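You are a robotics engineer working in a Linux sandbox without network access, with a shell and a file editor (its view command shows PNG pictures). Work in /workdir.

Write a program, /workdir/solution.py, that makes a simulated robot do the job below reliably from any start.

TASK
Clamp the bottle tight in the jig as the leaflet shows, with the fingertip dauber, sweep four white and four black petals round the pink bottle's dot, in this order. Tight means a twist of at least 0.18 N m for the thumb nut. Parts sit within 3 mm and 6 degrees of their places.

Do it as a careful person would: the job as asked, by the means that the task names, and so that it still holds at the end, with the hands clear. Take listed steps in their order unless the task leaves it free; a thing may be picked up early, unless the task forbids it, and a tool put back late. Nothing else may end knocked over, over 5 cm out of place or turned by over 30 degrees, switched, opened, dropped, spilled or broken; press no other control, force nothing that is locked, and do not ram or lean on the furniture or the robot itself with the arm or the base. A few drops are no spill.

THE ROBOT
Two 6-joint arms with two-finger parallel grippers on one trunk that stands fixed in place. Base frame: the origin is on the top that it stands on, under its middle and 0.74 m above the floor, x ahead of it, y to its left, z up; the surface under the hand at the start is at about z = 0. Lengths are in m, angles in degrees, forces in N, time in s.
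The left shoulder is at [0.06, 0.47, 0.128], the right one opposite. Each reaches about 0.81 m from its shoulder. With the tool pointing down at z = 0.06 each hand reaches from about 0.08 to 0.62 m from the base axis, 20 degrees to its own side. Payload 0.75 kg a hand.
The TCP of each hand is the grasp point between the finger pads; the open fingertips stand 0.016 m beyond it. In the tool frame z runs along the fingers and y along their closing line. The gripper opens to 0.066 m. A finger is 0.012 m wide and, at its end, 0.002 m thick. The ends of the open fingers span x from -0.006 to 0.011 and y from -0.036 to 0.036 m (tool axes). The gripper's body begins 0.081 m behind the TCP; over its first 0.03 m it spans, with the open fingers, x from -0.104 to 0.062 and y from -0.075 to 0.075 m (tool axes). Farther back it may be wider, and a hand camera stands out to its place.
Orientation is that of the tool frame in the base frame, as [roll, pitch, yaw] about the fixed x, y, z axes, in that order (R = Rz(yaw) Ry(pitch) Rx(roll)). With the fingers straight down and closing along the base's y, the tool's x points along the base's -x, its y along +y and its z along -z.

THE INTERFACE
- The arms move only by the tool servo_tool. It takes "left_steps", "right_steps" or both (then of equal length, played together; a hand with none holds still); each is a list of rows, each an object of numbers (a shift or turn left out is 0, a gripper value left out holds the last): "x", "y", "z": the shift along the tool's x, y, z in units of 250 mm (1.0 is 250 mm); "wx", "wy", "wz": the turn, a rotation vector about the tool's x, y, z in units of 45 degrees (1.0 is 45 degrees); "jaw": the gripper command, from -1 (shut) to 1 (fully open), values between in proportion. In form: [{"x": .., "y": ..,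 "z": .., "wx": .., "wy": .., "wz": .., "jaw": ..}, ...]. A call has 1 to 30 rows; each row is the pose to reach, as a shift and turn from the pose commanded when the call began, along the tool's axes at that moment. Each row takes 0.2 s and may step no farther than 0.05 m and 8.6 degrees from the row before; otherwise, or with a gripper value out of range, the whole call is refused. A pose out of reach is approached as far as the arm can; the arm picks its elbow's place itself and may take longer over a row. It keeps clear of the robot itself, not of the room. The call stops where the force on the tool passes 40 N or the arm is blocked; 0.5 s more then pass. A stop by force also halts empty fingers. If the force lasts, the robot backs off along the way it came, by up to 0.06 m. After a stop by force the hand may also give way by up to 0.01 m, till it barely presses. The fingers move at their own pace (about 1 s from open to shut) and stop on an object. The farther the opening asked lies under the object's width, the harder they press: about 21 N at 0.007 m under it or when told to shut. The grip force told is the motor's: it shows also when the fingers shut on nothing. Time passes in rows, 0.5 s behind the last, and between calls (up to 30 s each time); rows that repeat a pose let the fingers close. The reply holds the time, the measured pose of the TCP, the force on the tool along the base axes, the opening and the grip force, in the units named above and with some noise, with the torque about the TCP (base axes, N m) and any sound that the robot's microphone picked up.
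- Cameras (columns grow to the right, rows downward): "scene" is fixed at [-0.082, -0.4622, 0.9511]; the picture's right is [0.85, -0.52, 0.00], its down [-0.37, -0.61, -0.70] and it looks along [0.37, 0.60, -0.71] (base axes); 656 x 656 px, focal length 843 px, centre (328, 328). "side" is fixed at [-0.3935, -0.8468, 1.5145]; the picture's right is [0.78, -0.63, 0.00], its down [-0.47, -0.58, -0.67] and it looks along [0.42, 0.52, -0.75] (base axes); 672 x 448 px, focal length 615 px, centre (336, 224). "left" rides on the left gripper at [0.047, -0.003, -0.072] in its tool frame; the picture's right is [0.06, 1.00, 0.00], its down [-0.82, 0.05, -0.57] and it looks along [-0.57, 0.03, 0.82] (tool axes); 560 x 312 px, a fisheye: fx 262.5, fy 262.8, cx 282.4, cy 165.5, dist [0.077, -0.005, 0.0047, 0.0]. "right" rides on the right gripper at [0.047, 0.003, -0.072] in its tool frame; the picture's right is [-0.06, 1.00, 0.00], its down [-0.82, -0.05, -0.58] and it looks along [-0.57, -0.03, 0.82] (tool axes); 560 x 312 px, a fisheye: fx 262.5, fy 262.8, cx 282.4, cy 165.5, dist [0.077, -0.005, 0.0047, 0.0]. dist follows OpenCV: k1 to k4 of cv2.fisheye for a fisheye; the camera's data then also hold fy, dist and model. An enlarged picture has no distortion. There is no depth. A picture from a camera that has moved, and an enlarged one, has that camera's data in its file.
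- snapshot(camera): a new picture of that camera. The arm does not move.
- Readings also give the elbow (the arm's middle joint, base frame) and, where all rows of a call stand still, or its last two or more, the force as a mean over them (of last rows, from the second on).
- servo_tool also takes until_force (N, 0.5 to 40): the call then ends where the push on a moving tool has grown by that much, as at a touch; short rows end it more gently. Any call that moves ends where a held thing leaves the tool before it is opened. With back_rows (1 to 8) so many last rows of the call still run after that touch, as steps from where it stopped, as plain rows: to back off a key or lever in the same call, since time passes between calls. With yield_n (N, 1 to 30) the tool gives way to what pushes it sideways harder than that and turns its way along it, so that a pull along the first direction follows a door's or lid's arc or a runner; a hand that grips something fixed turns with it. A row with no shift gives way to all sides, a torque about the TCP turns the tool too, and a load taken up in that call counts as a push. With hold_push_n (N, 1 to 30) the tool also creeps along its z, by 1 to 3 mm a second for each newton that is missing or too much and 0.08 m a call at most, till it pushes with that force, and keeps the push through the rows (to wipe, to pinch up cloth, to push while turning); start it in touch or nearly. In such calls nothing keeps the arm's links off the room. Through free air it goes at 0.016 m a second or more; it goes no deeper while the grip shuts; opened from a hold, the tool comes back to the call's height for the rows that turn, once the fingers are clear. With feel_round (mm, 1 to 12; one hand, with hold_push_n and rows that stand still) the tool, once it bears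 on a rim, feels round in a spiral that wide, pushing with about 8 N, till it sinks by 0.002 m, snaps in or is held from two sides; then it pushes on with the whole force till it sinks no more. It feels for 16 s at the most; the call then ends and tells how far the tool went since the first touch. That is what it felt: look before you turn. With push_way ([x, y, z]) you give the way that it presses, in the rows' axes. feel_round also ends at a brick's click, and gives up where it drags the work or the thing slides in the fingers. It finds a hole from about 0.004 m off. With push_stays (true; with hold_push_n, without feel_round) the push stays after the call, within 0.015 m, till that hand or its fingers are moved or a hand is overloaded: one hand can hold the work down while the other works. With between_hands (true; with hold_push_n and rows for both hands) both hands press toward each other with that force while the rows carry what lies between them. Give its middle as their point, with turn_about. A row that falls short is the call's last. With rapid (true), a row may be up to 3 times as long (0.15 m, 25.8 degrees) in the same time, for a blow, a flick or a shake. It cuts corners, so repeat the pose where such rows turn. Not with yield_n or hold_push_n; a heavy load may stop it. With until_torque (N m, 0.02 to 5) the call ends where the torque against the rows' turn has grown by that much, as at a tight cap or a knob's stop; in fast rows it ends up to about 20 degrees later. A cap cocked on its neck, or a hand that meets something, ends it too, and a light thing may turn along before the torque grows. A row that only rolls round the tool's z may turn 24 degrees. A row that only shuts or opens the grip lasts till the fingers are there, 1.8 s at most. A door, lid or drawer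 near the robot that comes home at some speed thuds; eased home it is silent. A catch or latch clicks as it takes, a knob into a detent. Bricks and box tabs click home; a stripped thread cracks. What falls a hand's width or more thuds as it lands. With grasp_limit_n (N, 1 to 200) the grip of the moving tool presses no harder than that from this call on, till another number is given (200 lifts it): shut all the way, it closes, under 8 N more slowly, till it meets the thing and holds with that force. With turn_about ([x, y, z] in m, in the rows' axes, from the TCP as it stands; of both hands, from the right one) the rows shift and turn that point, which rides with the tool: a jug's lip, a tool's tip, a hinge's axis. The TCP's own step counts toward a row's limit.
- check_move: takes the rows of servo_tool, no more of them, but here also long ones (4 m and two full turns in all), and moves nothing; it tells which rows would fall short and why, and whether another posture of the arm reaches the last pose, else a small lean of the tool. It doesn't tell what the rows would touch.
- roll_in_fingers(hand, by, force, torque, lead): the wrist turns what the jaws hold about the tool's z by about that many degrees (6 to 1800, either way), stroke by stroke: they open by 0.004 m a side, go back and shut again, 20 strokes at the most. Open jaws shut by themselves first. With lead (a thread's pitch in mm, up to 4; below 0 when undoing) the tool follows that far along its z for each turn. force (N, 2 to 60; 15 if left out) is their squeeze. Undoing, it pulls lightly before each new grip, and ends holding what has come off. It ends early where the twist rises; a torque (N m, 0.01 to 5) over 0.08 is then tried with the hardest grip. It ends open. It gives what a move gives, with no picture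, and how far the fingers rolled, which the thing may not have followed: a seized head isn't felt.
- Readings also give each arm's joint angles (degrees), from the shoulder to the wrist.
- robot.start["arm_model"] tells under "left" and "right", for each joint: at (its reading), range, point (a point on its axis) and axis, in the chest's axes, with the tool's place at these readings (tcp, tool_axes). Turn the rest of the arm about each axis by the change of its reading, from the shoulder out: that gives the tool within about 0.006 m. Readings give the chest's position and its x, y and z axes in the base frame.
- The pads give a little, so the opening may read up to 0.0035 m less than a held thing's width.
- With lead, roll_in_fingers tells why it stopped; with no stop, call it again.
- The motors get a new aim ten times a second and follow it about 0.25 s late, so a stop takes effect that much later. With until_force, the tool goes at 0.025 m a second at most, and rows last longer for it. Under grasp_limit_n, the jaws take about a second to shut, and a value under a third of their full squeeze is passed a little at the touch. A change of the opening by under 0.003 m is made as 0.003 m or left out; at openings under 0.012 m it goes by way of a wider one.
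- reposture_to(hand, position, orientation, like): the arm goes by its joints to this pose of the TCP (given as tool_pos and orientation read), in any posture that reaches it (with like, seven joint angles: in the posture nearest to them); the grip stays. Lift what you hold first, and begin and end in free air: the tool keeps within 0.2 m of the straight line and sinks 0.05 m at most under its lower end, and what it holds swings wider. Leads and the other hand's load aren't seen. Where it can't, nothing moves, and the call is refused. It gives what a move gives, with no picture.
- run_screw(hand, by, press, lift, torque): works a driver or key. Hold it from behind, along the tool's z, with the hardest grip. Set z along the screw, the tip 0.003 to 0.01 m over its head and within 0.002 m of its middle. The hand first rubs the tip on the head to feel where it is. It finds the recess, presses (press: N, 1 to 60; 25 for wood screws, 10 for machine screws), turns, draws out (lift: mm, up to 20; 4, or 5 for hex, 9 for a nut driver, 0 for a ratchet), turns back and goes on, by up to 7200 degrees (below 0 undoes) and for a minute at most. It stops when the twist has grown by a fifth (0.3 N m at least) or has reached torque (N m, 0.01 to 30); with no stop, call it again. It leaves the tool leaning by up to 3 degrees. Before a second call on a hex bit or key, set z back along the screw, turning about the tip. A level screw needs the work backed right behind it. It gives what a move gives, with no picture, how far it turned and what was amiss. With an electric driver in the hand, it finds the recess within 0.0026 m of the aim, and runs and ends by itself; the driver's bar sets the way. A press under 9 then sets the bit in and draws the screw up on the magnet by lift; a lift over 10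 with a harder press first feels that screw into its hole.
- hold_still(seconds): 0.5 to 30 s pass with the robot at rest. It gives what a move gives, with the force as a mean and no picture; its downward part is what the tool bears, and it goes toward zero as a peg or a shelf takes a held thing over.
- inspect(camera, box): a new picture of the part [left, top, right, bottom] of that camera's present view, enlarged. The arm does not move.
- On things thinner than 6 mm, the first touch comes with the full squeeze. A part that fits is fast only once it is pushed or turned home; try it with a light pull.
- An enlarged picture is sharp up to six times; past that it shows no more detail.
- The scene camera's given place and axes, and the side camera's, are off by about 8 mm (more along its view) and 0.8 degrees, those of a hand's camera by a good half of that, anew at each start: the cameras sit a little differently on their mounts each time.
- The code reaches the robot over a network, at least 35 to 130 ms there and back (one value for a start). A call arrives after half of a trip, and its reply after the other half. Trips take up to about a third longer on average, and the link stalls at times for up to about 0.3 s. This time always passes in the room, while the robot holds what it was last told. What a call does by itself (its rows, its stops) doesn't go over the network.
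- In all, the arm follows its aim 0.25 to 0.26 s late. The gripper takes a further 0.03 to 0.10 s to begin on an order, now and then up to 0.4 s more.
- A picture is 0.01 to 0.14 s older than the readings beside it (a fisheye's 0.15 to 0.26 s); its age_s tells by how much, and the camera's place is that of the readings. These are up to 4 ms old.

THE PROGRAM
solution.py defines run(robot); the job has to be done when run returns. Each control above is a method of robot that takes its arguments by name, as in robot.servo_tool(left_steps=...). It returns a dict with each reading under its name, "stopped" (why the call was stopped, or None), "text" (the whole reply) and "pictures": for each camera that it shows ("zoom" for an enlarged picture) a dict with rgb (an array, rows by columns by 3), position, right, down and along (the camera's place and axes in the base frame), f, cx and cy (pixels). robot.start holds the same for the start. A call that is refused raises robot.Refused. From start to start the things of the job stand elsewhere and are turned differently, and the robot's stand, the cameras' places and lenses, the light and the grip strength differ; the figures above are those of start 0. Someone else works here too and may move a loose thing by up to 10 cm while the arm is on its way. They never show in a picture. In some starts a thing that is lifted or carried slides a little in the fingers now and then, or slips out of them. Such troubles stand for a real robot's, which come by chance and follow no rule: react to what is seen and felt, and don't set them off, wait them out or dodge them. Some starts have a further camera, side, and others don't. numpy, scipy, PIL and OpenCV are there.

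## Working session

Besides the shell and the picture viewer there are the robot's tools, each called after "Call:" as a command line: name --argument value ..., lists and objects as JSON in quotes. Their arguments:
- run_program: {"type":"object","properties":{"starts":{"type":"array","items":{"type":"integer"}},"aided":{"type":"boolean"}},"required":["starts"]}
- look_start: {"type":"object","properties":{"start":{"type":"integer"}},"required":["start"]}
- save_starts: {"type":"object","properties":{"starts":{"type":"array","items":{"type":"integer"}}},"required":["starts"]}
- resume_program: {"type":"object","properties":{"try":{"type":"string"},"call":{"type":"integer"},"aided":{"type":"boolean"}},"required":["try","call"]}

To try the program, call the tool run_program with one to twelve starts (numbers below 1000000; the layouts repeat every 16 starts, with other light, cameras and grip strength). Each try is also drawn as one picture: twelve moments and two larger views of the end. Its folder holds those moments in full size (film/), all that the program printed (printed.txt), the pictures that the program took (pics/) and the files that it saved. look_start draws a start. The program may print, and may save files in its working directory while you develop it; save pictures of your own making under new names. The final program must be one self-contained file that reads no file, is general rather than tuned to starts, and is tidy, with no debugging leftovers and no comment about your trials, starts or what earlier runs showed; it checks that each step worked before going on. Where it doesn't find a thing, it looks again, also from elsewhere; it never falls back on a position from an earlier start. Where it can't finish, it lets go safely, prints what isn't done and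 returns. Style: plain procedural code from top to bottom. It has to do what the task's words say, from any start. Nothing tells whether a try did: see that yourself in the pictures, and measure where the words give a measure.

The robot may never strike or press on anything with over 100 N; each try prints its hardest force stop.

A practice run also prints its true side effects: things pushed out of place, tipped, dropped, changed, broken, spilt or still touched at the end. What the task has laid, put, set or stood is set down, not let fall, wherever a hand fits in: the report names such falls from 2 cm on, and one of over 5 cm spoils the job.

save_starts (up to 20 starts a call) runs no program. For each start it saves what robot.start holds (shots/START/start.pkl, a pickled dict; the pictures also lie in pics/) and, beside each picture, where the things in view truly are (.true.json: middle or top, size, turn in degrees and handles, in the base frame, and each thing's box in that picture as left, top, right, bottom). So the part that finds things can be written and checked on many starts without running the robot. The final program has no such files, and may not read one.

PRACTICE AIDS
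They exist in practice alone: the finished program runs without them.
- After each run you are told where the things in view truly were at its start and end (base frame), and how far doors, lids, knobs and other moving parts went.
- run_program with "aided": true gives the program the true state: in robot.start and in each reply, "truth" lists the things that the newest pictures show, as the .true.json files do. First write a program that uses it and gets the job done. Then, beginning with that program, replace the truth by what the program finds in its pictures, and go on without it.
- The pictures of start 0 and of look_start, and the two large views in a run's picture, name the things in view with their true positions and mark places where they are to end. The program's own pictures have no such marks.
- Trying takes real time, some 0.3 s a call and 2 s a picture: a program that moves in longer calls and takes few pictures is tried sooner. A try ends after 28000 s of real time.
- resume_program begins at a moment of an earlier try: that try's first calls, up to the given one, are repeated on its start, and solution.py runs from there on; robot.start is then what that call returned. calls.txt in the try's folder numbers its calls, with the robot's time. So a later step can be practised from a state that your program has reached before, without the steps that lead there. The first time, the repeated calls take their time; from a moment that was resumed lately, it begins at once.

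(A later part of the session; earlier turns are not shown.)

```bash
cd /workdir; cat src/g_survey.py src/i_nuts.py src/k_main.py
```

```text
# ---------------------------------------------------------------- surveying the table

# Places to look from: degrees inward from straight ahead of an arm's foot, distance from it, and the hand's lean.
NEAR_FAN = ((82, 0.27, 25), (62, 0.27, 25), (42, 0.27, 25), (22, 0.27, 25), (2, 0.27, 25))
FAR_FAN = ((5, 0.39, 10), (16, 0.4, -10), (28, 0.41, 10), (42, 0.41, -10), (52, 0.42, 10))


def blot(view, image, thing):
    """Clears the pixels of an image that a thing takes up in the view."""
    for body in thing["shape"]["solids"]:
        pixels = project(view, carry(inv(view["camera"]) @ thing["pose"], skin([body], 5)))
        cv2.fillConvexPoly(image, cv2.convexHull(pixels.round().astype(np.int32)), 0)


def with_tones(arm, view):
    """Adds to a hand camera's view where it truly was, what the hand hides, and its colours beside the wood's."""
    view["camera"], view["blockers"] = hand_pose(arm) @ arm["mount"], own_blockers(arm, hand_pose(arm))
    for blocker in view["blockers"]:
        blot(view, view["open"], blocker)
    tones = view["image"] @ np.float32([[1 / 3, 1, 0], [1 / 3, -1, 1], [1 / 3, 0, -1]])
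    warm = (view["open"] > 0) & (tones[..., 2] > 0) & (np.abs(tones[..., 1] + tones[..., 2] - 0.6) < 0.3)
    view["tones"] = tones - np.median(tones[warm], 0)
    return view


def of_colour(view, colour):
    """How surely, from 0 to 1, each pixel lies within a colour's ranges."""
    low, high = np.float32(colour).T
    return np.clip(0.5 + np.minimum(view["tones"] - low, high - view["tones"]) / np.float32([0.2, 0.06, 0.06]), 0, 1).min(-1)


def look_round(arm, room, fan, aside=0.0):
    """Views of the table from a fan of high places; aside, in degrees, gives other places than the usual ones."""
    views, inward = [], -np.sign(arm["foot"][1])
    for bearing, radius, lean in fan:
        place = pose(arm["foot"] + arm["errors"][10:] * MM) @ turn("z", inward * (bearing + aside))
        travel(arm, room, place @ shift(radius, 0, 0.25) @ turn("z", -2 * inward * aside) @ turn("y", lean) @ DOWN)
        view = snapshot(arm)
        sight_jig(arm, room, view)
        views.append(with_tones(arm, view))
        record("survey", arm, views[-1], jig=room["jig"]["pose"], foot=arm["foot"])
    return views


def find_walls(views):
    """The cards that lean at the back of the table and the wall at its left, from where the wood ends in something pale."""
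    paper, wood = (share(views, [of_colour(view, colour) for view in views], level(0)) for colour in (PAPER, WOOD))
    votes = paper - 3 * (wood > 0.5)
    back, left = (np.cumsum(np.flip(votes, axis), axis) for axis in (1, 0))
    walled = left.max(0) > 20
    wall = np.median(MAP_Y[::-1, 0][left.argmax(0)][walled]) / MM if walled.sum() > 30 else 900.0
    solids = [block((-600, 1000), (wall - margin, 1000), (z, 1000)) for margin, z in ((0, -10), (47, 250))]
    ys = MAP_Y[:, 0] / MM
    feet = np.where((back.max(1) > 5) & (ys < wall - 10), MAP_X[0, ::-1][back.argmax(1)], MAP_X.max()) / MM
    feet, first = grey_opening(median_filter(feet, 9), 61), 0
    for k in range(8, len(feet)):
        if k == len(feet) - 1 or (k - first >= 8 and np.ptp(feet[first:k + 1]) > 7):
            foot = feet[first:k].min() - 2
            solids.append(solid([(x, y, z) for x, z in ((foot, 0), (foot + 65, 280), (1000, 0), (1000, 280))
                                 for y in (ys[first] - 3, ys[k] + 3)]))
            first = k
    return [placed(shape([], solids), np.eye(4))]


def refine(views, thing, blockers):
    """Fits a standing thing's edges in each view that shows it, and takes their middle. Returns how many views agree."""
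    poses = []
    for view in views:
        camera, hiding = view["camera"], view["blockers"] + blockers
        seen = placed(thing["shape"], thing["pose"], (7, 7, 0), (1, 1, 5))
        facing_eye = ~hidden(camera[:3, 3], carry(seen["pose"], outline(seen, camera[:3, 3])[:, :3]), [seen])
        if len(visible_edges(view, camera, seen, hiding)) > 0.7 * facing_eye.sum():
            if locate(view, camera, seen, hiding, 400) > 0.75:
                poses.append(to_vector(inv(thing["pose"]) @ seen["pose"]))
    if not poses:
        return 0
    middle = np.median(poses, 0)
    thing["pose"] = thing["pose"] @ from_vector(middle * [1, 1, 0, 0, 0, 1])
    return (np.linalg.norm((poses - middle)[:, :3], axis=1) < 4 * MM).sum()


def covers(thing, points, margin):
    """Which points lie over a thing, within a margin."""
    corners = np.concatenate([body["corners"] for body in thing["shape"]["solids"]])[:, :2]
    points = carry(inv(thing["pose"]), points)[..., :2]
    return ((points > corners.min(0) - margin) & (points < corners.max(0) + margin)).all(-1)


def find_rack(arm, room, views):
    rack = placed(rack_shape(), find_flat(views, rack_shape(), open_table(arm, room)))
    return [rack] if refine(views, rack, []) else []


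def open_table(arm, room):
    """The cells of the map that are ahead of the robot and within an arm's reach, and neither on the jig nor behind a wall."""
    cells = level(0.001)
    away = np.linalg.norm(cells - arm["foot"] - arm["errors"][10:] * MM, axis=-1)
    free = ~covers(room["jig"], cells, 0.004) & (MAP_X > 0.03) & (np.hypot(MAP_X, MAP_Y) > 0.1) & (away > 0.115) & (away < 0.65)
    for body in room["walls"][0]["shape"]["solids"]:
        free &= (cells @ body["planes"][:, :3].T + body["planes"][:, 3]).max(-1) > 0
    return free


def find_parts(arm, room, views, sort, count):
    """Up to so many upright parts of a sort: the places where the views agree on its colour and on its edges."""
    images = [of_colour(view, sort["colour"]) for view in views]
    points = sort["skin"][np.random.default_rng(0).permutation(len(sort["skin"]))[:70]]
    size, table, found = np.linalg.norm(points[:, :2], axis=1).max(), open_table(arm, room), []
    for (view, image), part in product(zip(views, images), room["parts"]):
        if part["kind"] is sort:
            blot(view, image, part)

    def merit(tries, _=None):
        return share(views, images, points @ tries[:, :3, :3].transpose(0, 2, 1) + tries[:, None, :3, 3]).mean(1)

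    while len(found) < count + 6 and sum(score > 0.75 for score, _ in found) < count:
        evidence = share(views, images, level(sort["height"] + np.percentile(points[:, 2], 70)))
        evidence = (cv2.GaussianBlur(evidence, (0, 0), 1.5) - cv2.GaussianBlur(evidence, (0, 0), size / CELL + 3)) * table
        cell = np.unravel_index(evidence.argmax(), evidence.shape)
        if evidence[cell] < 0.15:
            break
        T = climb(shift(MAP_X[cell], MAP_Y[cell], sort["height"]), np.diag([size / 2, size / 2, 0, 0, 0, 2]) ** 2, merit, 700)
        if any(covers(rack, T[:3, 3], 0) for rack in room["racks"]):
            T = shift(z=RACK_FLOOR * MM) @ T
        part = {**placed(sort["shape"], T), "kind": sort}
        agreeing = refine(views, part, room["parts"]) if merit(T[None])[0] > 0.3 else 0
        found.append((merit(T[None])[0] + (0.1 * min(agreeing, 3) if agreeing else -0.18), part))
        debug("   ", sort["name"], where(room, part["pose"])[[0, 1, 2, 5]], "peak %.2f colour %.2f" % (evidence[cell], merit(T[None])[0]), "views", agreeing)
        table &= ~covers(part, level(0), 0.005) & (np.hypot(MAP_X - MAP_X[cell], MAP_Y - MAP_Y[cell]) > 0.015)
        for view, image in zip(views, images):
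            blot(view, image, part)
    return [part for score, part in sorted(found, key=lambda entry: -entry[0])[:count] if score > 0.5]


def find_paints(views, middle, reach):
    """The palette's big white and big black blob of paint within reach of a place, or None."""
    x, y = np.meshgrid(*[np.arange(-reach, reach, MM) + centre for centre in middle[:2]])
    cells, peaks = np.stack([x, y, np.full_like(x, 12 * MM)], -1), []
    for colour, radius in ((WHITE, 9.5), (BLACK, 7)):
        seen = share(views, [of_colour(view, colour) for view in views], cells)
        round_spot = cv2.GaussianBlur(seen, (0, 0), 0.6 * radius) - cv2.GaussianBlur(seen, (0, 0), 1.2 * radius)
        tops = (round_spot == cv2.dilate(round_spot, np.ones((11, 11)))) & (round_spot > 0.12)
        peaks.append(list(zip(round_spot[tops], cells[tops])))
    pairs = [(white * black, {"white": a, "black": b}) for (white, a), (black, b) in product(*peaks)
             if 0.044 < np.linalg.norm(a - b) < 0.058 and white * black > 0.07]
    debug("    paints", [(round(float(v), 3), p["white"][:2] / MM, p["black"][:2] / MM) for v, p in sorted(pairs, key=lambda pair: -pair[0])[:3]])
    return max(pairs, key=lambda pair: pair[0])[1] if pairs else None


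def find_loose(arm, room, fan, needed, views=()):
    """Finds anew the needed parts that are not on the jig; where some are missing, looks from other places too.

    Returns the views.
    """
    kept = [part for part in room["parts"] if part is arm["load"] or covers(room["jig"], part["pose"][:3, 3], 0)
            or not any(part["kind"] is sort for sort, _ in needed)]
    views = list(views)
    for aside in (0, 10):
        if aside or not views:
            views += look_round(arm, room, fan, aside)
        room["parts"], missing = list(kept), 0
        for sort, count in needed:
            count -= sum(part["kind"] is sort for part in kept)
            found = find_parts(arm, room, views, sort, count) if count else []
            room["parts"] += found
            missing += count - len(found)
        if not missing:
            break
    return views


def loose(room, sort):
    """The parts of a sort that are not yet fitted."""
    parts = [part for part in room["parts"] if part["kind"] is sort and not part.get("fitted")]
    if not parts:
        raise Failed("the %s is not found" % sort["name"])
    return parts


def forget(room, part):
    room["parts"] = [other for other in room["parts"] if other is not part]

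# ---------------------------------------------------------------- the thumb nuts

WRIST_END = 160.0      # degrees either way; the last joint's angle falls as the tool turns clockwise
NUT_SEAT = 106.0
TIGHT, FIRM = 0.25, 0.32      # twists as read, in N m: the wrist's own friction adds about 0.05 to the nut's


def roll(arm, degrees, **options):
    """Turns the tool about its own axis, clockwise as seen from behind."""
    count = int(abs(degrees) / 23) + 1
    return play(arm, [{"wz": float(degrees * k / count / 45)} for k in range(1, count + 1)], **options)


def twist(arm):
    return -arm["read"][:3, 2] @ arm["reply"][arm["side"] + "_moment"]


def over_nut(arm, nut, off_axis=0.0):
    """The upright tool, turned as it is now, with its fingertips beside a nut's rim."""
    turned_nut = pose(nut["pose"][:3, 3]) @ turn("z", heading(hand_pose(arm)))
    return turned_nut @ grip_pose(3.9 - off_axis, 5.5, 0)


def regrip(arm, room, nut, wrist, off_axis=0.0):
    """Opens the fingers round a nut on its stud, turns the wrist back to this angle and takes hold again."""
    set_opening(arm, 42, 2)
    settle(arm, over_nut(arm, nut), (2, 2, 2), 1.5)
    roll(arm, arm["angles"][5] - wrist)
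    height = nut["pose"][2, 3]
    if not sight_part(arm, room, nut, snapshot(arm), 2, 0):
        raise Failed("the thumb nut is not seen on its stud")
    nut["pose"][2, 3] = (2 * height + nut["pose"][2, 3]) / 3
    settle(arm, over_nut(arm, nut, off_axis), (1, 1, 1.2), 1.0)
    set_opening(arm, 0, 2)
    if not 23 < arm["opening"] < 31:
        raise Failed("the fingers missed the thumb nut")


def come_to_nut(arm, room, nut):
    set_opening(arm, 42, 2)
    tool = min((nut["pose"] @ turn("z", yaw) @ grip_pose(3.9, 5.5, 0) for yaw in yaws_of(nut)),
               key=lambda T: crampedness(arm, room, obstacles(arm, room, nut), T, 42))
    travel(arm, room, shift(z=0.04) @ tool)
    view = snapshot(arm)
    sight_jig(arm, room, view)
    if not sight_part(arm, room, nut, view, 2, 0):
        raise Failed("the thumb nut is not seen on its stud")
    settle(arm, shift(z=0.02) @ over_nut(arm, nut), (1.5, 1.5, 4), 1.0)
    glide(arm, over_nut(arm, nut), 8)


def run_down(arm, room, nut):
    """Turns a nut down its stud, stroke by stroke, until it bears on the clamp bar."""
    for _ in range(14):
        regrip(arm, room, nut, WRIST_END)
        stopped = roll(arm, arm["angles"][5] + WRIST_END, hold_push_n=3, until_torque=0.08)["stopped"]
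        lower = nut["pose"][2, 3] - 1.25 * MM * (WRIST_END - arm["angles"][5]) / 360
        nut["pose"][2, 3] = max(lower, (NUT_SEAT - 0.5) * MM)
        debug("stroke to", arm["angles"][5], stopped, lower / MM, arm["reply"]["t"]);truth(arm["robot"], "nut")
        if stopped and lower < (NUT_SEAT + 3) * MM:
            return
    raise Failed("a thumb nut does not run down its stud")


def tighten(arm, room, nut):
    """Turns a nut on in small steps until the twist is firm, or is tight and the fingers give."""
    for attempt in range(4):
        regrip(arm, room, nut, float(np.clip(arm["angles"][5], -90, WRIST_END)), 2.5)
        twists = [0.0]
        while len(twists) < 12 and np.mean(twists[-2:]) < FIRM:
            roll(arm, 3 if twists[-1] > 0.12 else 5)
            twists.append(twist(arm))
        debug("twists", np.array(twists));truth(arm["robot"], "nut")
        if np.convolve(twists, [0.5, 0.5]).max() >= (TIGHT if attempt else FIRM):
            return
    raise Failed("a thumb nut does not get tight")


def fasten(arm, room, nut):
    """Runs a nut down its stud, unless it is down already, and tightens it."""
    come_to_nut(arm, room, nut)
    if not nut.get("down"):
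        run_down(arm, room, nut)
        nut["down"] = True
    tighten(arm, room, nut)
    set_opening(arm, 42, 2)
    draw_back(arm, (STUD_TOP + 25) * MM)

# ---------------------------------------------------------------- the job

# For each arm: where it looks from, and what it looks for.
DUTIES = {"left": (NEAR_FAN + FAR_FAN[::-1], ((BOTTLE, 1), (STOP, 2), (SADDLE, 2), (REST, 1), (BAR, 1), (NUT, 2))),
          "right": (FAR_FAN, ((HANDLE, 1),))}
# Petals: the paint, the distance from the dot in mm, and the angles at which the arc starts and ends.
PETALS = [("white", 16.3, *ends) for ends in ((-5, 95), (185, 85), (5, -95), (175, 275))]
PETALS += [("black", 13.2, *ends) for ends in ((-50, 50), (130, 230), (140, 40), (220, 320))]


def get_clear(arm, room):
    """After a failed step: finds out whether the hand still holds its part, and draws it away from the work."""
    note(arm, arm["robot"].hold_still(seconds=1.0))
    if arm["opening"] < EMPTY:
        arm["load"] = None
    if arm["load"]:
        sight_load(arm, room, snapshot(arm))
    else:
        set_opening(arm, max(arm["opening"] + 10, 30), 3)
        if hand_pose(arm)[2, 3] < 0.17:
            glide(arm, hand_pose(arm) @ shift(z=-0.03), 8)
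    rise_clear(arm, room)


def persist(arm, room, step, *arguments):
    """Does a step; where it fails, gets clear, looks over the table again and starts it anew."""
    for attempt in range(6):
        try:
            if attempt:
                get_clear(arm, room)
                if not arm["load"] and room["walls"]:
                    find_loose(arm, room, *DUTIES[arm["side"]])
            mark(step, arguments, attempt)
            return step(arm, room, *arguments)
        except Failed as failure:
            print("Trouble:", failure)
            trouble = failure
    raise trouble


def put_down(arm, room):
    """Ends an arm's work safely: stands whatever it holds on the table, and goes home."""
    get_clear(arm, room)
    if arm["load"]:
        if arm["load"]["kind"] is DAUBER:
            put_dauber_back(arm, room)
        elif arm["load"]["kind"] is BOTTLE:
            lay_bottle(arm, room)
        else:
            set_aside(arm, room)
    go_home(arm, room)


def survey(left, right, room):
    """Calibrates both arms on the jig, and finds the walls, the rack and the loose parts."""
    persist(right, room, calibrate_on_jig)
    views = persist(right, room, look_round, DUTIES["right"][0])
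    persist(right, room, go_home)
    persist(left, room, calibrate_on_jig)
    left_views = persist(left, room, look_round, DUTIES["left"][0])
    room["walls"] = find_walls(left_views + views)
    room["racks"] = find_rack(left, room, left_views)
    persist(left, room, find_loose, *DUTIES["left"], left_views)


def find_tools(arm, room):
    """Finds the dauber and the paints on the palette."""
    views = find_loose(arm, room, *DUTIES["right"])
    room["paints"] = find_paints(views, arm["foot"] + [0.35, 0.2, 0], 0.35)
    if not room["paints"]:
        room["paints"] = find_paints(look_round(arm, room, FAR_FAN, -10), arm["foot"] + [0.35, 0.2, 0], 0.35)
    if not room["paints"]:
        raise Failed("the palette is not found")


def run(robot):
    robot = Counter(robot)
    left, right = new_arm(robot, "left"), new_arm(robot, "right")
    room = {"jig": None, "racks": [], "parts": [], "walls": [], "paints": None, "dot": None}
    STATE.update(robot=robot, left=left, right=right, room=room)
    to_do = ["saddles", "end stops", "neck rest", "bottle", "clamp bar", "thumb nuts", "white petals", "black petals",
             "dauber back in its block"]
    arm = None
    try:
        room["jig"] = find_jig(robot)
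        survey(left, right, room)
        arm = left
        for y in (-105, -15):
            persist(arm, room, fit_part, SADDLE, (0, y, SLOT_FLOOR), 12)
        to_do.remove("saddles")
        for y in (-154, 154):
            persist(arm, room, fit_part, STOP, (0, y, SLOT_FLOOR), 12)
        to_do.remove("end stops")
        persist(arm, room, fit_part, REST, (0, 90, PLATE), 105)
        to_do.remove("neck rest")
        persist(arm, room, fit_bottle)
        to_do.remove("bottle")
        persist(arm, room, fit_part, BAR, (0, 90, 92), 31)
        to_do.remove("clamp bar")
        nuts = []
        for x, y in STUDS[::-1]:
            nuts.append(persist(arm, room, fit_part, NUT, (x, y, 113), 10))
            persist(arm, room, fasten, nuts[-1])
        persist(arm, room, fasten, nuts[0])
        to_do.remove("thumb nuts")
        persist(arm, room, go_home)

        arm = right
        persist(arm, room, find_tools)
        for paint in ("white", "black"):
            for petal in PETALS:
                if petal[0] == paint:
                    persist(arm, room, paint_petal, *petal)
            to_do.remove(paint + " petals")
        persist(arm, room, put_dauber_back)
        to_do.remove("dauber back in its block")
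        persist(arm, room, go_home)
        print("The bottle is clamped and the petals are painted.")
    except Failed as failure:
        print("Stopped: %s. Not done: %s." % (failure, ", ".join(to_do) or "going home"))
        for _ in range(3 if arm else 0):
            try:
                put_down(arm, room)
                break
            except Failed as further:
                print("Trouble:", further)
    finally:
        finish(robot)
```

```bash
cd /workdir; cat src/h_handle.py
```

```text
# ---------------------------------------------------------------- taking a part

RESTAGING = 15      # what it costs, in a grasp's plan, to set a part down once more
HOPELESS = 90       # the cost from which on a grasp is not tried
SPARE = 12          # how much wider than a part the fingers open, in millimetres


def grip_pose(x, z, pitch, tips=TIPS, across=0):
    """The tool in the frame of a part that it holds; unless it is turned across, its camera is on the part's +x side."""
    return shift(x * MM, 0, z * MM) @ turn("z", 180 + across) @ turn("y", pitch) @ DOWN @ inv(tips)


def crampedness(arm, room, things, tool, opening):
    """A cost for working at a tool pose: it grows as room runs out there, just above it and on the way in."""
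    way = [angles_for(arm, T) for T in (tool, shift(z=0.025) @ tool, tool @ shift(z=-0.04))]
    if any(angles is None for angles in way):
        return np.inf
    room_left, wrist = clearance(arm, room, np.array(way), things, opening).min() / MM, abs(way[0][5])
    return 3 * max(10 - room_left, 0) + 10 * max(3 - room_left, 0) + wrist / 100 + max(wrist - 155, 0) / 2


def yaws_of(part):
    return range(0, 360, 30) if part["kind"] is NUT else (0, 180)


def best_turn(arm, room, part, place, grip, opening):
    """The cost of putting a part in its place with this grip, and the turn of the part that keeps it lowest."""
    things = obstacles(arm, room, part)
    return min((crampedness(arm, room, things, place @ turn("z", yaw) @ grip, opening), yaw) for yaw in yaws_of(part))


def plan_grasp(arm, room, part, place):
    """Chooses how to take a part so that there is room for the hand here and, if possible, at its place.

    Turns the part's frame to suit. Returns the plan's cost, the part, the grip and the width that it closes on.
    """
    grips, things = part["kind"]["grips"], obstacles(arm, room, part)
    rolls = (0,) if part["pose"][2, 3] > 2 * MM else (0, 8, -8, 15, -15, 22, -22, 28, -28)
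    choices = sorted((k * 1.5 + abs(pitch) * 0.2 + abs(roll) * 0.6, k, pitch, roll)
                     for k, pitch, roll in product(range(len(grips)), (0, 10, -10, 20, -20, 30, -30), rolls))
    best, put_costs = (HOPELESS, 0, None, 0), {}
    for cost, k, pitch, roll in choices:
        if cost > best[0]:
            break
        x, z, across, width = grips[k]
        grip = grip_pose(x, z, pitch, across=across) @ TIPS @ turn("x", roll) @ inv(TIPS)
        if not roll and (k, pitch) not in put_costs:
            put_costs[k, pitch] = min(best_turn(arm, room, part, place, grip, width + SPARE)[0], 2 * RESTAGING)
        cost += RESTAGING if roll else put_costs[k, pitch]
        for yaw in yaws_of(part) if cost < best[0] else ():
            total = cost + crampedness(arm, room, things, part["pose"] @ turn("z", yaw) @ grip, width + SPARE)
            if total < best[0]:
                best = total, yaw, grip, width
                chosen = k, pitch, roll  # debug
    cost, yaw, grip, width = best
    debug("grasp", where(room, part["pose"])[[0, 1, 5]], "%.1f" % cost, yaw, chosen if cost < HOPELESS else None)
    part["pose"] = part["pose"] @ turn("z", yaw)
    return cost, part, grip, width


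def come_to_part(arm, room, parts, place):
    """Brings the open hand over the handiest of these parts. Returns the part, the grip and the width that it closes on."""
    for _ in range(3):
        cost, part, grip, width = min((plan_grasp(arm, room, part, place) for part in parts), key=lambda plan: plan[0])
        if cost >= HOPELESS:
            raise Failed("there is no room to take the " + part["kind"]["name"])
        set_opening(arm, width + SPARE, 4)
        travel(arm, room, part["pose"] @ grip @ shift(z=-0.06))
        view = snapshot(arm)
        if sight_part(arm, room, part, view):
            return part, grip, width
        if not sight_part(arm, room, part, view, 18, 25):
            break
    forget(room, part)
    raise Failed("the %s is not where it was" % part["kind"]["name"])


def rise_clear(arm, room):
    """Raises the hand until it, or what it holds, is clear of everything."""
    for _ in range(8):
        points = carry(hand_pose(arm), cargo_of(arm) if arm["load"] else hand_skin(round(arm["opening"])))
        if points[:, 2].min() > (0.02 if arm["load"] else 0.11) and distance_to(obstacles(arm, room), points[None])[0] > 0.006:
            return
        glide(arm, shift(z=0.02) @ hand_pose(arm), 8, rest=0)
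        if arm["load"]:
            sight_load(arm, room, snapshot(arm))


def take(arm, room, parts, place):
    """Takes up the handiest of these parts, and measures how it sits in the fingers."""
    part, grip, width = come_to_part(arm, room, parts, place)
    name = part["kind"]["name"]
    settle(arm, part["pose"] @ grip @ shift(z=-0.06), (2, 1.5, 5), 1.0)
    glide(arm, part["pose"] @ grip @ shift(z=-0.012), 10)
    if not sight_part(arm, room, part, snapshot(arm), 2, 2):
        raise Failed("the %s is not where it was" % name)
    settle(arm, part["pose"] @ grip @ shift(z=-0.012), (2, 1.5, 5), 1.0)
    glide(arm, part["pose"] @ grip, 10)
    settle(arm, part["pose"] @ grip, (1.0, 1.0, 1.5), 1.0)
    debug("settled", gap(part["pose"] @ grip, hand_pose(arm)))
    if np.linalg.norm(to_vector(inv(part["pose"] @ grip) @ hand_pose(arm))[:3]) > 5 * MM:
        raise Failed("the hand does not get to the " + name)
    arm["grip"] = inv(hand_pose(arm)) @ part["pose"]
    set_opening(arm, 0, 3)
    debug("closed", arm["opening"], arm["reply"][arm["side"] + "_grip_force"])
    if not width - 5 < arm["opening"] < width + 6:
        raise Failed("the fingers missed the " + name)
    arm["load"] = part
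    sight_load(arm, room, snapshot(arm))
    glide(arm, shift(z=0.03) @ hand_pose(arm), 8)
    sight_load(arm, room, snapshot(arm))
    rise_clear(arm, room)


# ---------------------------------------------------------------- setting a part down

def off_place(arm, place):
    """How far the held part is from a place, in that place's axes."""
    return to_vector(inv(place) @ hand_pose(arm) @ arm["grip"])


def ease_down(arm, place, mouth):
    """Lowers the held part to a place in small steps that also mend its line, until it sinks no more.

    Its slot or stud begins mouth millimetres above the place; on the rim there, the part circles a little.
    """
    lowest, idle, play_in_slot = np.inf, 0.0, spread(1.2, 1.0)
    for count in range(150):
        off = off_place(arm, place)
        if off[2] < lowest - 0.4 * MM:
            lowest, idle = off[2], 0.0
        if idle > (3 if off[2] < 2 * MM else 7) * MM:
            break
        if off[2] < (mouth - 3) * MM:
            stray = off - off.clip(-play_in_slot, play_in_slot)
            down = 2.0 * MM if np.abs(stray[:2]).max() < 0.7 * MM else 0.7 * MM
        else:
            circling = 1.0 * MM if idle > 2.5 * MM and off[2] < (mouth + 2.5) * MM else 0.0
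            stray = off - circling * np.r_[np.cos(count), np.sin(count), 0, 0, 0, 0]
            down = 1.5 * MM if np.abs(off[:2]).max() < 0.5 * MM and not circling else 0.4 * MM
        idle += down
        before = arm['force'] @ place[:3, :3]
        if before[2] > 22 or off[2] < -2 * MM:
            break
        aim = off - stray * [0.5, 0.5, 0, 0.6, 0.6, 0.6] - [0, 0, down, 0, 0, 0]
        glide(arm, place @ from_vector(aim) @ inv(arm["grip"]), rest=0)
        TRACE.append(np.r_[count, show(off), down / MM, before, arm['force'] @ place[:3, :3], show(off_place(arm, place))[2]])  # debug
    debug("eased", count, show(off))


def push_down(arm, force, rows):
    play(arm, [{}] * rows, hold_push_n=force, push_way=(-hand_pose(arm)[2, :3]).tolist())


def draw_back(arm, height):
    """Draws the fingers back along their length until their tips are above a height."""
    for _ in range(4):
        tips = hand_pose(arm) @ TIPS
        if tips[2, 3] < height:
            glide(arm, hand_pose(arm) @ shift(z=(height + 0.008 - tips[2, 3]) / tips[2, 2]), 12)


def let_go(arm, spare=SPARE + 1):
    """Opens the fingers and draws them back until they are clear of the part."""
    part, arm["load"] = arm["load"], None
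    part["pose"] = hand_pose(arm) @ arm["grip"]
    set_opening(arm, arm["opening"] + spare, 3)
    draw_back(arm, carry(part["pose"], part["kind"]["skin"])[:, 2].max() + 0.02)


def free_spot(arm, room):
    """The roomiest place on the table near by where the held part can stand and be taken from straight above."""
    part, here = arm["load"], hand_pose(arm)[:3, 3]
    things, opening = obstacles(arm, room), round(arm["opening"]) + 30
    spots = np.array([pose(arm["foot"]) @ turn("z", bearing) @ shift(radius) @ turn("z", yaw) for bearing, radius, yaw
                      in product(range(-85, 10, 6), np.arange(0.22, 0.37, 0.02), range(0, 360, 45))])
    clouds = [np.concatenate([carry(spot, part["kind"]["skin"]), carry(spot @ inv(arm["grip"]), hand_skin(opening)[::4])])
              for spot in spots]
    merits = distance_to(things + room["walls"], np.array(clouds)) - 0.03 * np.linalg.norm(spots[:, :3, 3] - here, axis=1)
    upright = grip_pose(*part["kind"]["grips"][0][:2], 0)
    return min(spots[np.argsort(-merits)[:40]], key=lambda spot: sum(
        crampedness(arm, room, things, spot @ grip, opening) for grip in (inv(arm["grip"]), upright)))


def set_aside(arm, room):
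    """Stands the held part on a free spot of the table."""
    part, spot = arm["load"], free_spot(arm, room)
    debug("set aside at", where(room, spot))
    travel(arm, room, shift(z=0.03) @ spot @ inv(arm["grip"]))
    for height in (0.02, 0.006):
        sight_load(arm, room, snapshot(arm))
        settle(arm, shift(z=height) @ spot, (4, 4, 2), 1.0, point=arm["grip"])
    push_down(arm, 3, 8)
    debug("down", show(off_place(arm, spot)))
    let_go(arm)
    part["pose"] = shift(*part["pose"][:2, 3]) @ turn("z", heading(part["pose"]))


def fetch(arm, room, sort, place):
    """Takes a part of a sort with a grip that suits its place, if need be by way of a free spot.

    Returns the part's turn at that place.
    """
    parts = loose(room, sort)
    for _ in range(3):
        if not arm["load"]:
            take(arm, room, parts, place)
        parts = [arm["load"]]
        cost, yaw = best_turn(arm, room, arm["load"], place, inv(arm["grip"]), arm["opening"] + SPARE)
        debug("fetched", cost, arm["grip"][:3, 2], arm["grip"][:3, 3] / MM)
        if cost < 2 * RESTAGING and abs(arm["grip"][1, 2]) < np.sin(7 * DEG):
            return turn("z", yaw)
        set_aside(arm, room)
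    raise Failed("the hand gets no good hold of the " + sort["name"])


# ---------------------------------------------------------------- putting a part into the jig

def look_at_both(arm, room):
    """Measures the held part and the jig in one picture."""
    view = snapshot(arm)
    sight_load(arm, room, view)
    sight_jig(arm, room, view)
    keep("both", view, hand_pose(arm) @ arm["mount"], [room["jig"]], own_blockers(arm, hand_pose(arm)) + [p for p in room["parts"] if p is not arm["load"]])


def look_at_seated(arm, room, part):
    """Measures a part that the hand has let go of, if need be from higher up."""
    for mm in (2, 4, 8):
        view = snapshot(arm)
        sight_jig(arm, room, view)
        if sight_part(arm, room, part, view, mm, mm, mm / 2):
            return
        glide(arm, shift(z=0.02) @ hand_pose(arm))
    forget(room, part)
    raise Failed("the %s is not seen in its place" % part["kind"]["name"])


def is_seated(off):
    """Whether a part that is so far off its place sits in it; the limits leave a margin for what the camera may be off."""
    return np.linalg.norm(off[:2]) < 2.5 * MM and off[2] < 3 * MM and np.linalg.norm(off[3:]) < 5 * DEG


def put_in(arm, room, place, mouth):
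    """Lowers the held part into its place in the jig, whose slot or stud begins mouth millimetres higher.

    Where the part sticks, it is lifted off and lined up again.
    """
    part = arm["load"]
    travel(arm, room, shift(z=(mouth + 22) * MM) @ place @ inv(arm["grip"]))
    for _ in range(4):
        look_at_both(arm, room)
        settle(arm, shift(z=(mouth + 7) * MM) @ place, point=arm["grip"])
        look_at_both(arm, room)
        ease_down(arm, place, mouth)
        if 2 * MM < off_place(arm, place)[2] < (mouth - 3) * MM:
            push_down(arm, 6, 5)
            debug("pushed", show(off_place(arm, place)))
        look_at_both(arm, room)
        debug("seen", show(off_place(arm, place)))
        if is_seated(off_place(arm, place)):
            let_go(arm)
            part["pose"] = place
            return
        glide(arm, shift(z=(mouth + 18) * MM - off_place(arm, place)[2]) @ hand_pose(arm), 5)
    raise Failed("the %s does not go into its place" % part["kind"]["name"])


def fit_part(arm, room, sort, seat, mouth):
    """Puts a part of a sort on its seat in the jig, unless it is there already, and sees that it sits. Returns the part."""
    place = room["jig"]["pose"] @ pose(np.array(seat) * MM)
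    part = min(loose(room, sort), key=lambda part: np.linalg.norm(part["pose"][:2, 3] - place[:2, 3]))
    if not arm["load"] and np.linalg.norm(part["pose"][:2, 3] - place[:2, 3]) < 0.015:
        grip = grip_pose(*sort["grips"][0][:2], 0)
        part["pose"] = place = place @ turn("z", best_turn(arm, room, part, place, grip, arm["opening"])[1])
        travel(arm, room, place @ grip @ shift(z=-0.07))
        look_at_seated(arm, room, part)
    if arm["load"] or not is_seated(to_vector(inv(place) @ part["pose"])):
        place = place @ fetch(arm, room, sort, place)
        part = arm["load"]
        part["pose"] = place      # should it leave the fingers, it is first looked for there
        put_in(arm, room, place, mouth)
        look_at_seated(arm, room, part)
    debug("SEATED", sort["name"], gap(place, part["pose"]))
    if not is_seated(to_vector(inv(place) @ part["pose"])):
        raise Failed("the %s does not sit right" % sort["name"])
    part["fitted"] = True
    return part


# ---------------------------------------------------------------- the bottle

CORNER = shift(8.5 * MM, 0, 15 * MM)   # the fingertips' corner, about which the pinched bottle swivels
NECK_PINCH = -28.0
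AXIS = 72.5                            # the height of the bottle's axis in the jig
REBOUND = 3.5 * MM                     # how far the bottle goes back after a pull toward its neck


def laid(jig, tilt):
    """The bottle's pose when it lies on the far saddle with its neck raised by so many degrees."""
    forward_by = 0.6 * max(tilt - 7, 0)
    return (jig["pose"] @ shift(0, (forward_by - 111) * MM, (AXIS + tilt / 15) * MM) @ turn("z", -90) @ turn("y", tilt)
            @ shift(-111 * MM))


def pinched_at(arm):
    """The place (x, z) of the fingertips' corner on the held bottle, in millimetres."""
    return (inv(arm["grip"]) @ CORNER)[[0, 2], 3] / MM


def pinch_neck(arm, bottle, grip):
    settle(arm, bottle["pose"] @ grip, (1.5, 1.0, 1.5), 1.0)
    set_opening(arm, 0, 3)
    debug("closed", arm["opening"])
    if not 36 < arm["opening"] < 56:
        raise Failed("the fingers missed the bottle's neck")
    arm["load"], arm["grip"] = bottle, inv(hand_pose(arm)) @ bottle["pose"]


def take_bottle(arm, room, bottle):
    """The body is wider than the grip: the leaning hand pinches the neck, whose end then bears on the palm."""
    grip = grip_pose(NECK_PINCH, 0, 45, CORNER)
    set_opening(arm, FULL_OPENING, 4)
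    travel(arm, room, shift(z=0.08) @ bottle["pose"] @ grip)
    for rise, mm in ((0.03, 6), (0.006, 3)):
        view = snapshot(arm)
        sight_jig(arm, room, view)
        if not sight_part(arm, room, bottle, view, mm, mm / 2):
            raise Failed("the bottle is not where it was")
        glide(arm, shift(z=rise) @ bottle["pose"] @ grip, 10)
    pinch_neck(arm, bottle, grip)
    arm["grip"] = inv(grip_pose(NECK_PINCH - 1.5, 0, 58, CORNER))
    glide(arm, shift(z=0.075) @ bottle["pose"] @ shift(0.008) @ grip, 6)
    debug("lifted", arm["opening"])
    glide(arm, shift(z=0.13) @ bottle["pose"] @ shift(0.008) @ grip, 8)
    sight_load(arm, room, snapshot(arm))
    debug("held", arm["opening"], pinched_at(arm))


def lay_bottle(arm, room):
    """Sets the bottle's base into the far saddle, then lowers its neck while the hand comes upright."""
    jig, bottle = room["jig"], arm["load"]
    bottle["pose"] = laid(jig, 0)      # should it leave the fingers, it is first looked for there
    glide(arm, shift(z=0.035) @ laid(jig, 20) @ inv(arm["grip"]), 12)
    look_at_both(arm, room)
    settle(arm, shift(z=0.012) @ laid(jig, 20), (2, 2, 3), 1.0, point=arm["grip"])
    debug("over", show(off_place(arm, laid(jig, 20))), arm["opening"], pinched_at(arm))
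    pinch, pitch = pinched_at(arm), np.arcsin(arm["grip"][2, 0]) / DEG
    path = [laid(jig, 20 - 11 * s ** 1.5) @ grip_pose(*pinch, pitch + (18 - pitch) * s, CORNER) for s in np.linspace(0, 1, 20)]
    follow(arm, inv(hand_pose(arm)) @ np.array([shift(z=0.008) @ path[0], shift(z=0.004) @ path[0]] + path))
    arm["grip"] = inv(grip_pose(*pinch, 18, CORNER))
    for tilt, ahead in ((7, 0), (3.5, 1.5), (0.8, 2)):
        look_at_both(arm, room)
        debug("low", tilt, show(off_place(arm, laid(jig, 0))), arm["opening"], pinched_at(arm))
        grip = grip_pose(*pinched_at(arm), 8 + tilt, CORNER)
        settle(arm, laid(jig, tilt) @ shift(-ahead * MM) @ grip @ CORNER, (1, 1, 2), 1.5, tries=8, point=CORNER)
        arm["grip"] = inv(grip)
    debug("down", show(off_place(arm, laid(jig, 0))), arm["opening"], arm["force"])
    push_down(arm, 3, 5)
    debug("pushed", show(off_place(arm, laid(jig, 0))), arm["opening"])
    let_go(arm, 15)
    bottle["pose"] = laid(jig, 0)


def sight_laid_bottle(arm, room, bottle):
    """Looks across the jig at the bottle, which may also lie aslant. Returns how far it is from its place."""
    place = laid(room["jig"], 0)
    travel(arm, room, aimed(arm, carry(place, [-0.1, 0, 0]), 0.2, heading(room["jig"]["pose"]) + 180, 10))
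    view = snapshot(arm)
    sight_jig(arm, room, view)
    bottle["pose"] = place
    if not (sight_part(arm, room, bottle, view, 5, 0.5, 0.3, 0.7) or sight_part(arm, room, bottle, view, 12, 4, 6, 12)):
        forget(room, bottle)
        raise Failed("the bottle is not seen in the jig")
    return to_vector(inv(place) @ bottle["pose"])


def centre_bottle(arm, room, bottle):
    """Slides the bottle along its saddles until it lies midway between the end stops."""
    place, grip, beyond = laid(room["jig"], 0), grip_pose(-50, 0, -8, CORNER), {True: REBOUND, False: 0.0}
    pulled = None
    for _ in range(6):
        off = sight_laid_bottle(arm, room, bottle)
        debug("bottle off", show(off), beyond);truth(arm["robot"], "pink")
        if abs(off[0]) < 1.6 * MM and is_seated(off):
            return
        if pulled is not None:
            beyond[pulled] = np.clip(beyond[pulled] + 0.7 * (off[0] if pulled else -off[0]), -MM, 6 * MM)
        pulled = bool(off[0] > 0)
        set_opening(arm, 58, 2)
        travel(arm, room, bottle["pose"] @ grip @ shift(z=-0.055))
        sight_jig(arm, room, snapshot(arm))
        glide(arm, bottle["pose"] @ grip, 8)
        pinch_neck(arm, bottle, grip)
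        goal = place @ shift(-beyond[True] if pulled else beyond[False]) @ inv(arm["grip"]) @ CORNER
        held = hand_pose(arm) @ CORNER
        settle(arm, pose(np.r_[goal[:2, 3], held[2, 3]], held[:3, :3]), (0.7, 2, 3), 3, tries=8, point=CORNER)
        if held[2, 3] - goal[2, 3] > 3 * MM:
            push_down(arm, 3, 12)
        debug("slid", show(off_place(arm, place)), arm["force"])
        let_go(arm, 15)
    raise Failed("the bottle does not lie midway between the end stops")


def fit_bottle(arm, room):
    """Lays the bottle into the saddles and the neck rest, unless it lies there already, and centres it."""
    bottle = loose(room, BOTTLE)[0]
    if not arm["load"] and not covers(room["jig"], bottle["pose"][:3, 3], 0):
        take_bottle(arm, room, bottle)
    if arm["load"]:
        lay_bottle(arm, room)
    centre_bottle(arm, room, bottle)
    bottle["fitted"] = True
```

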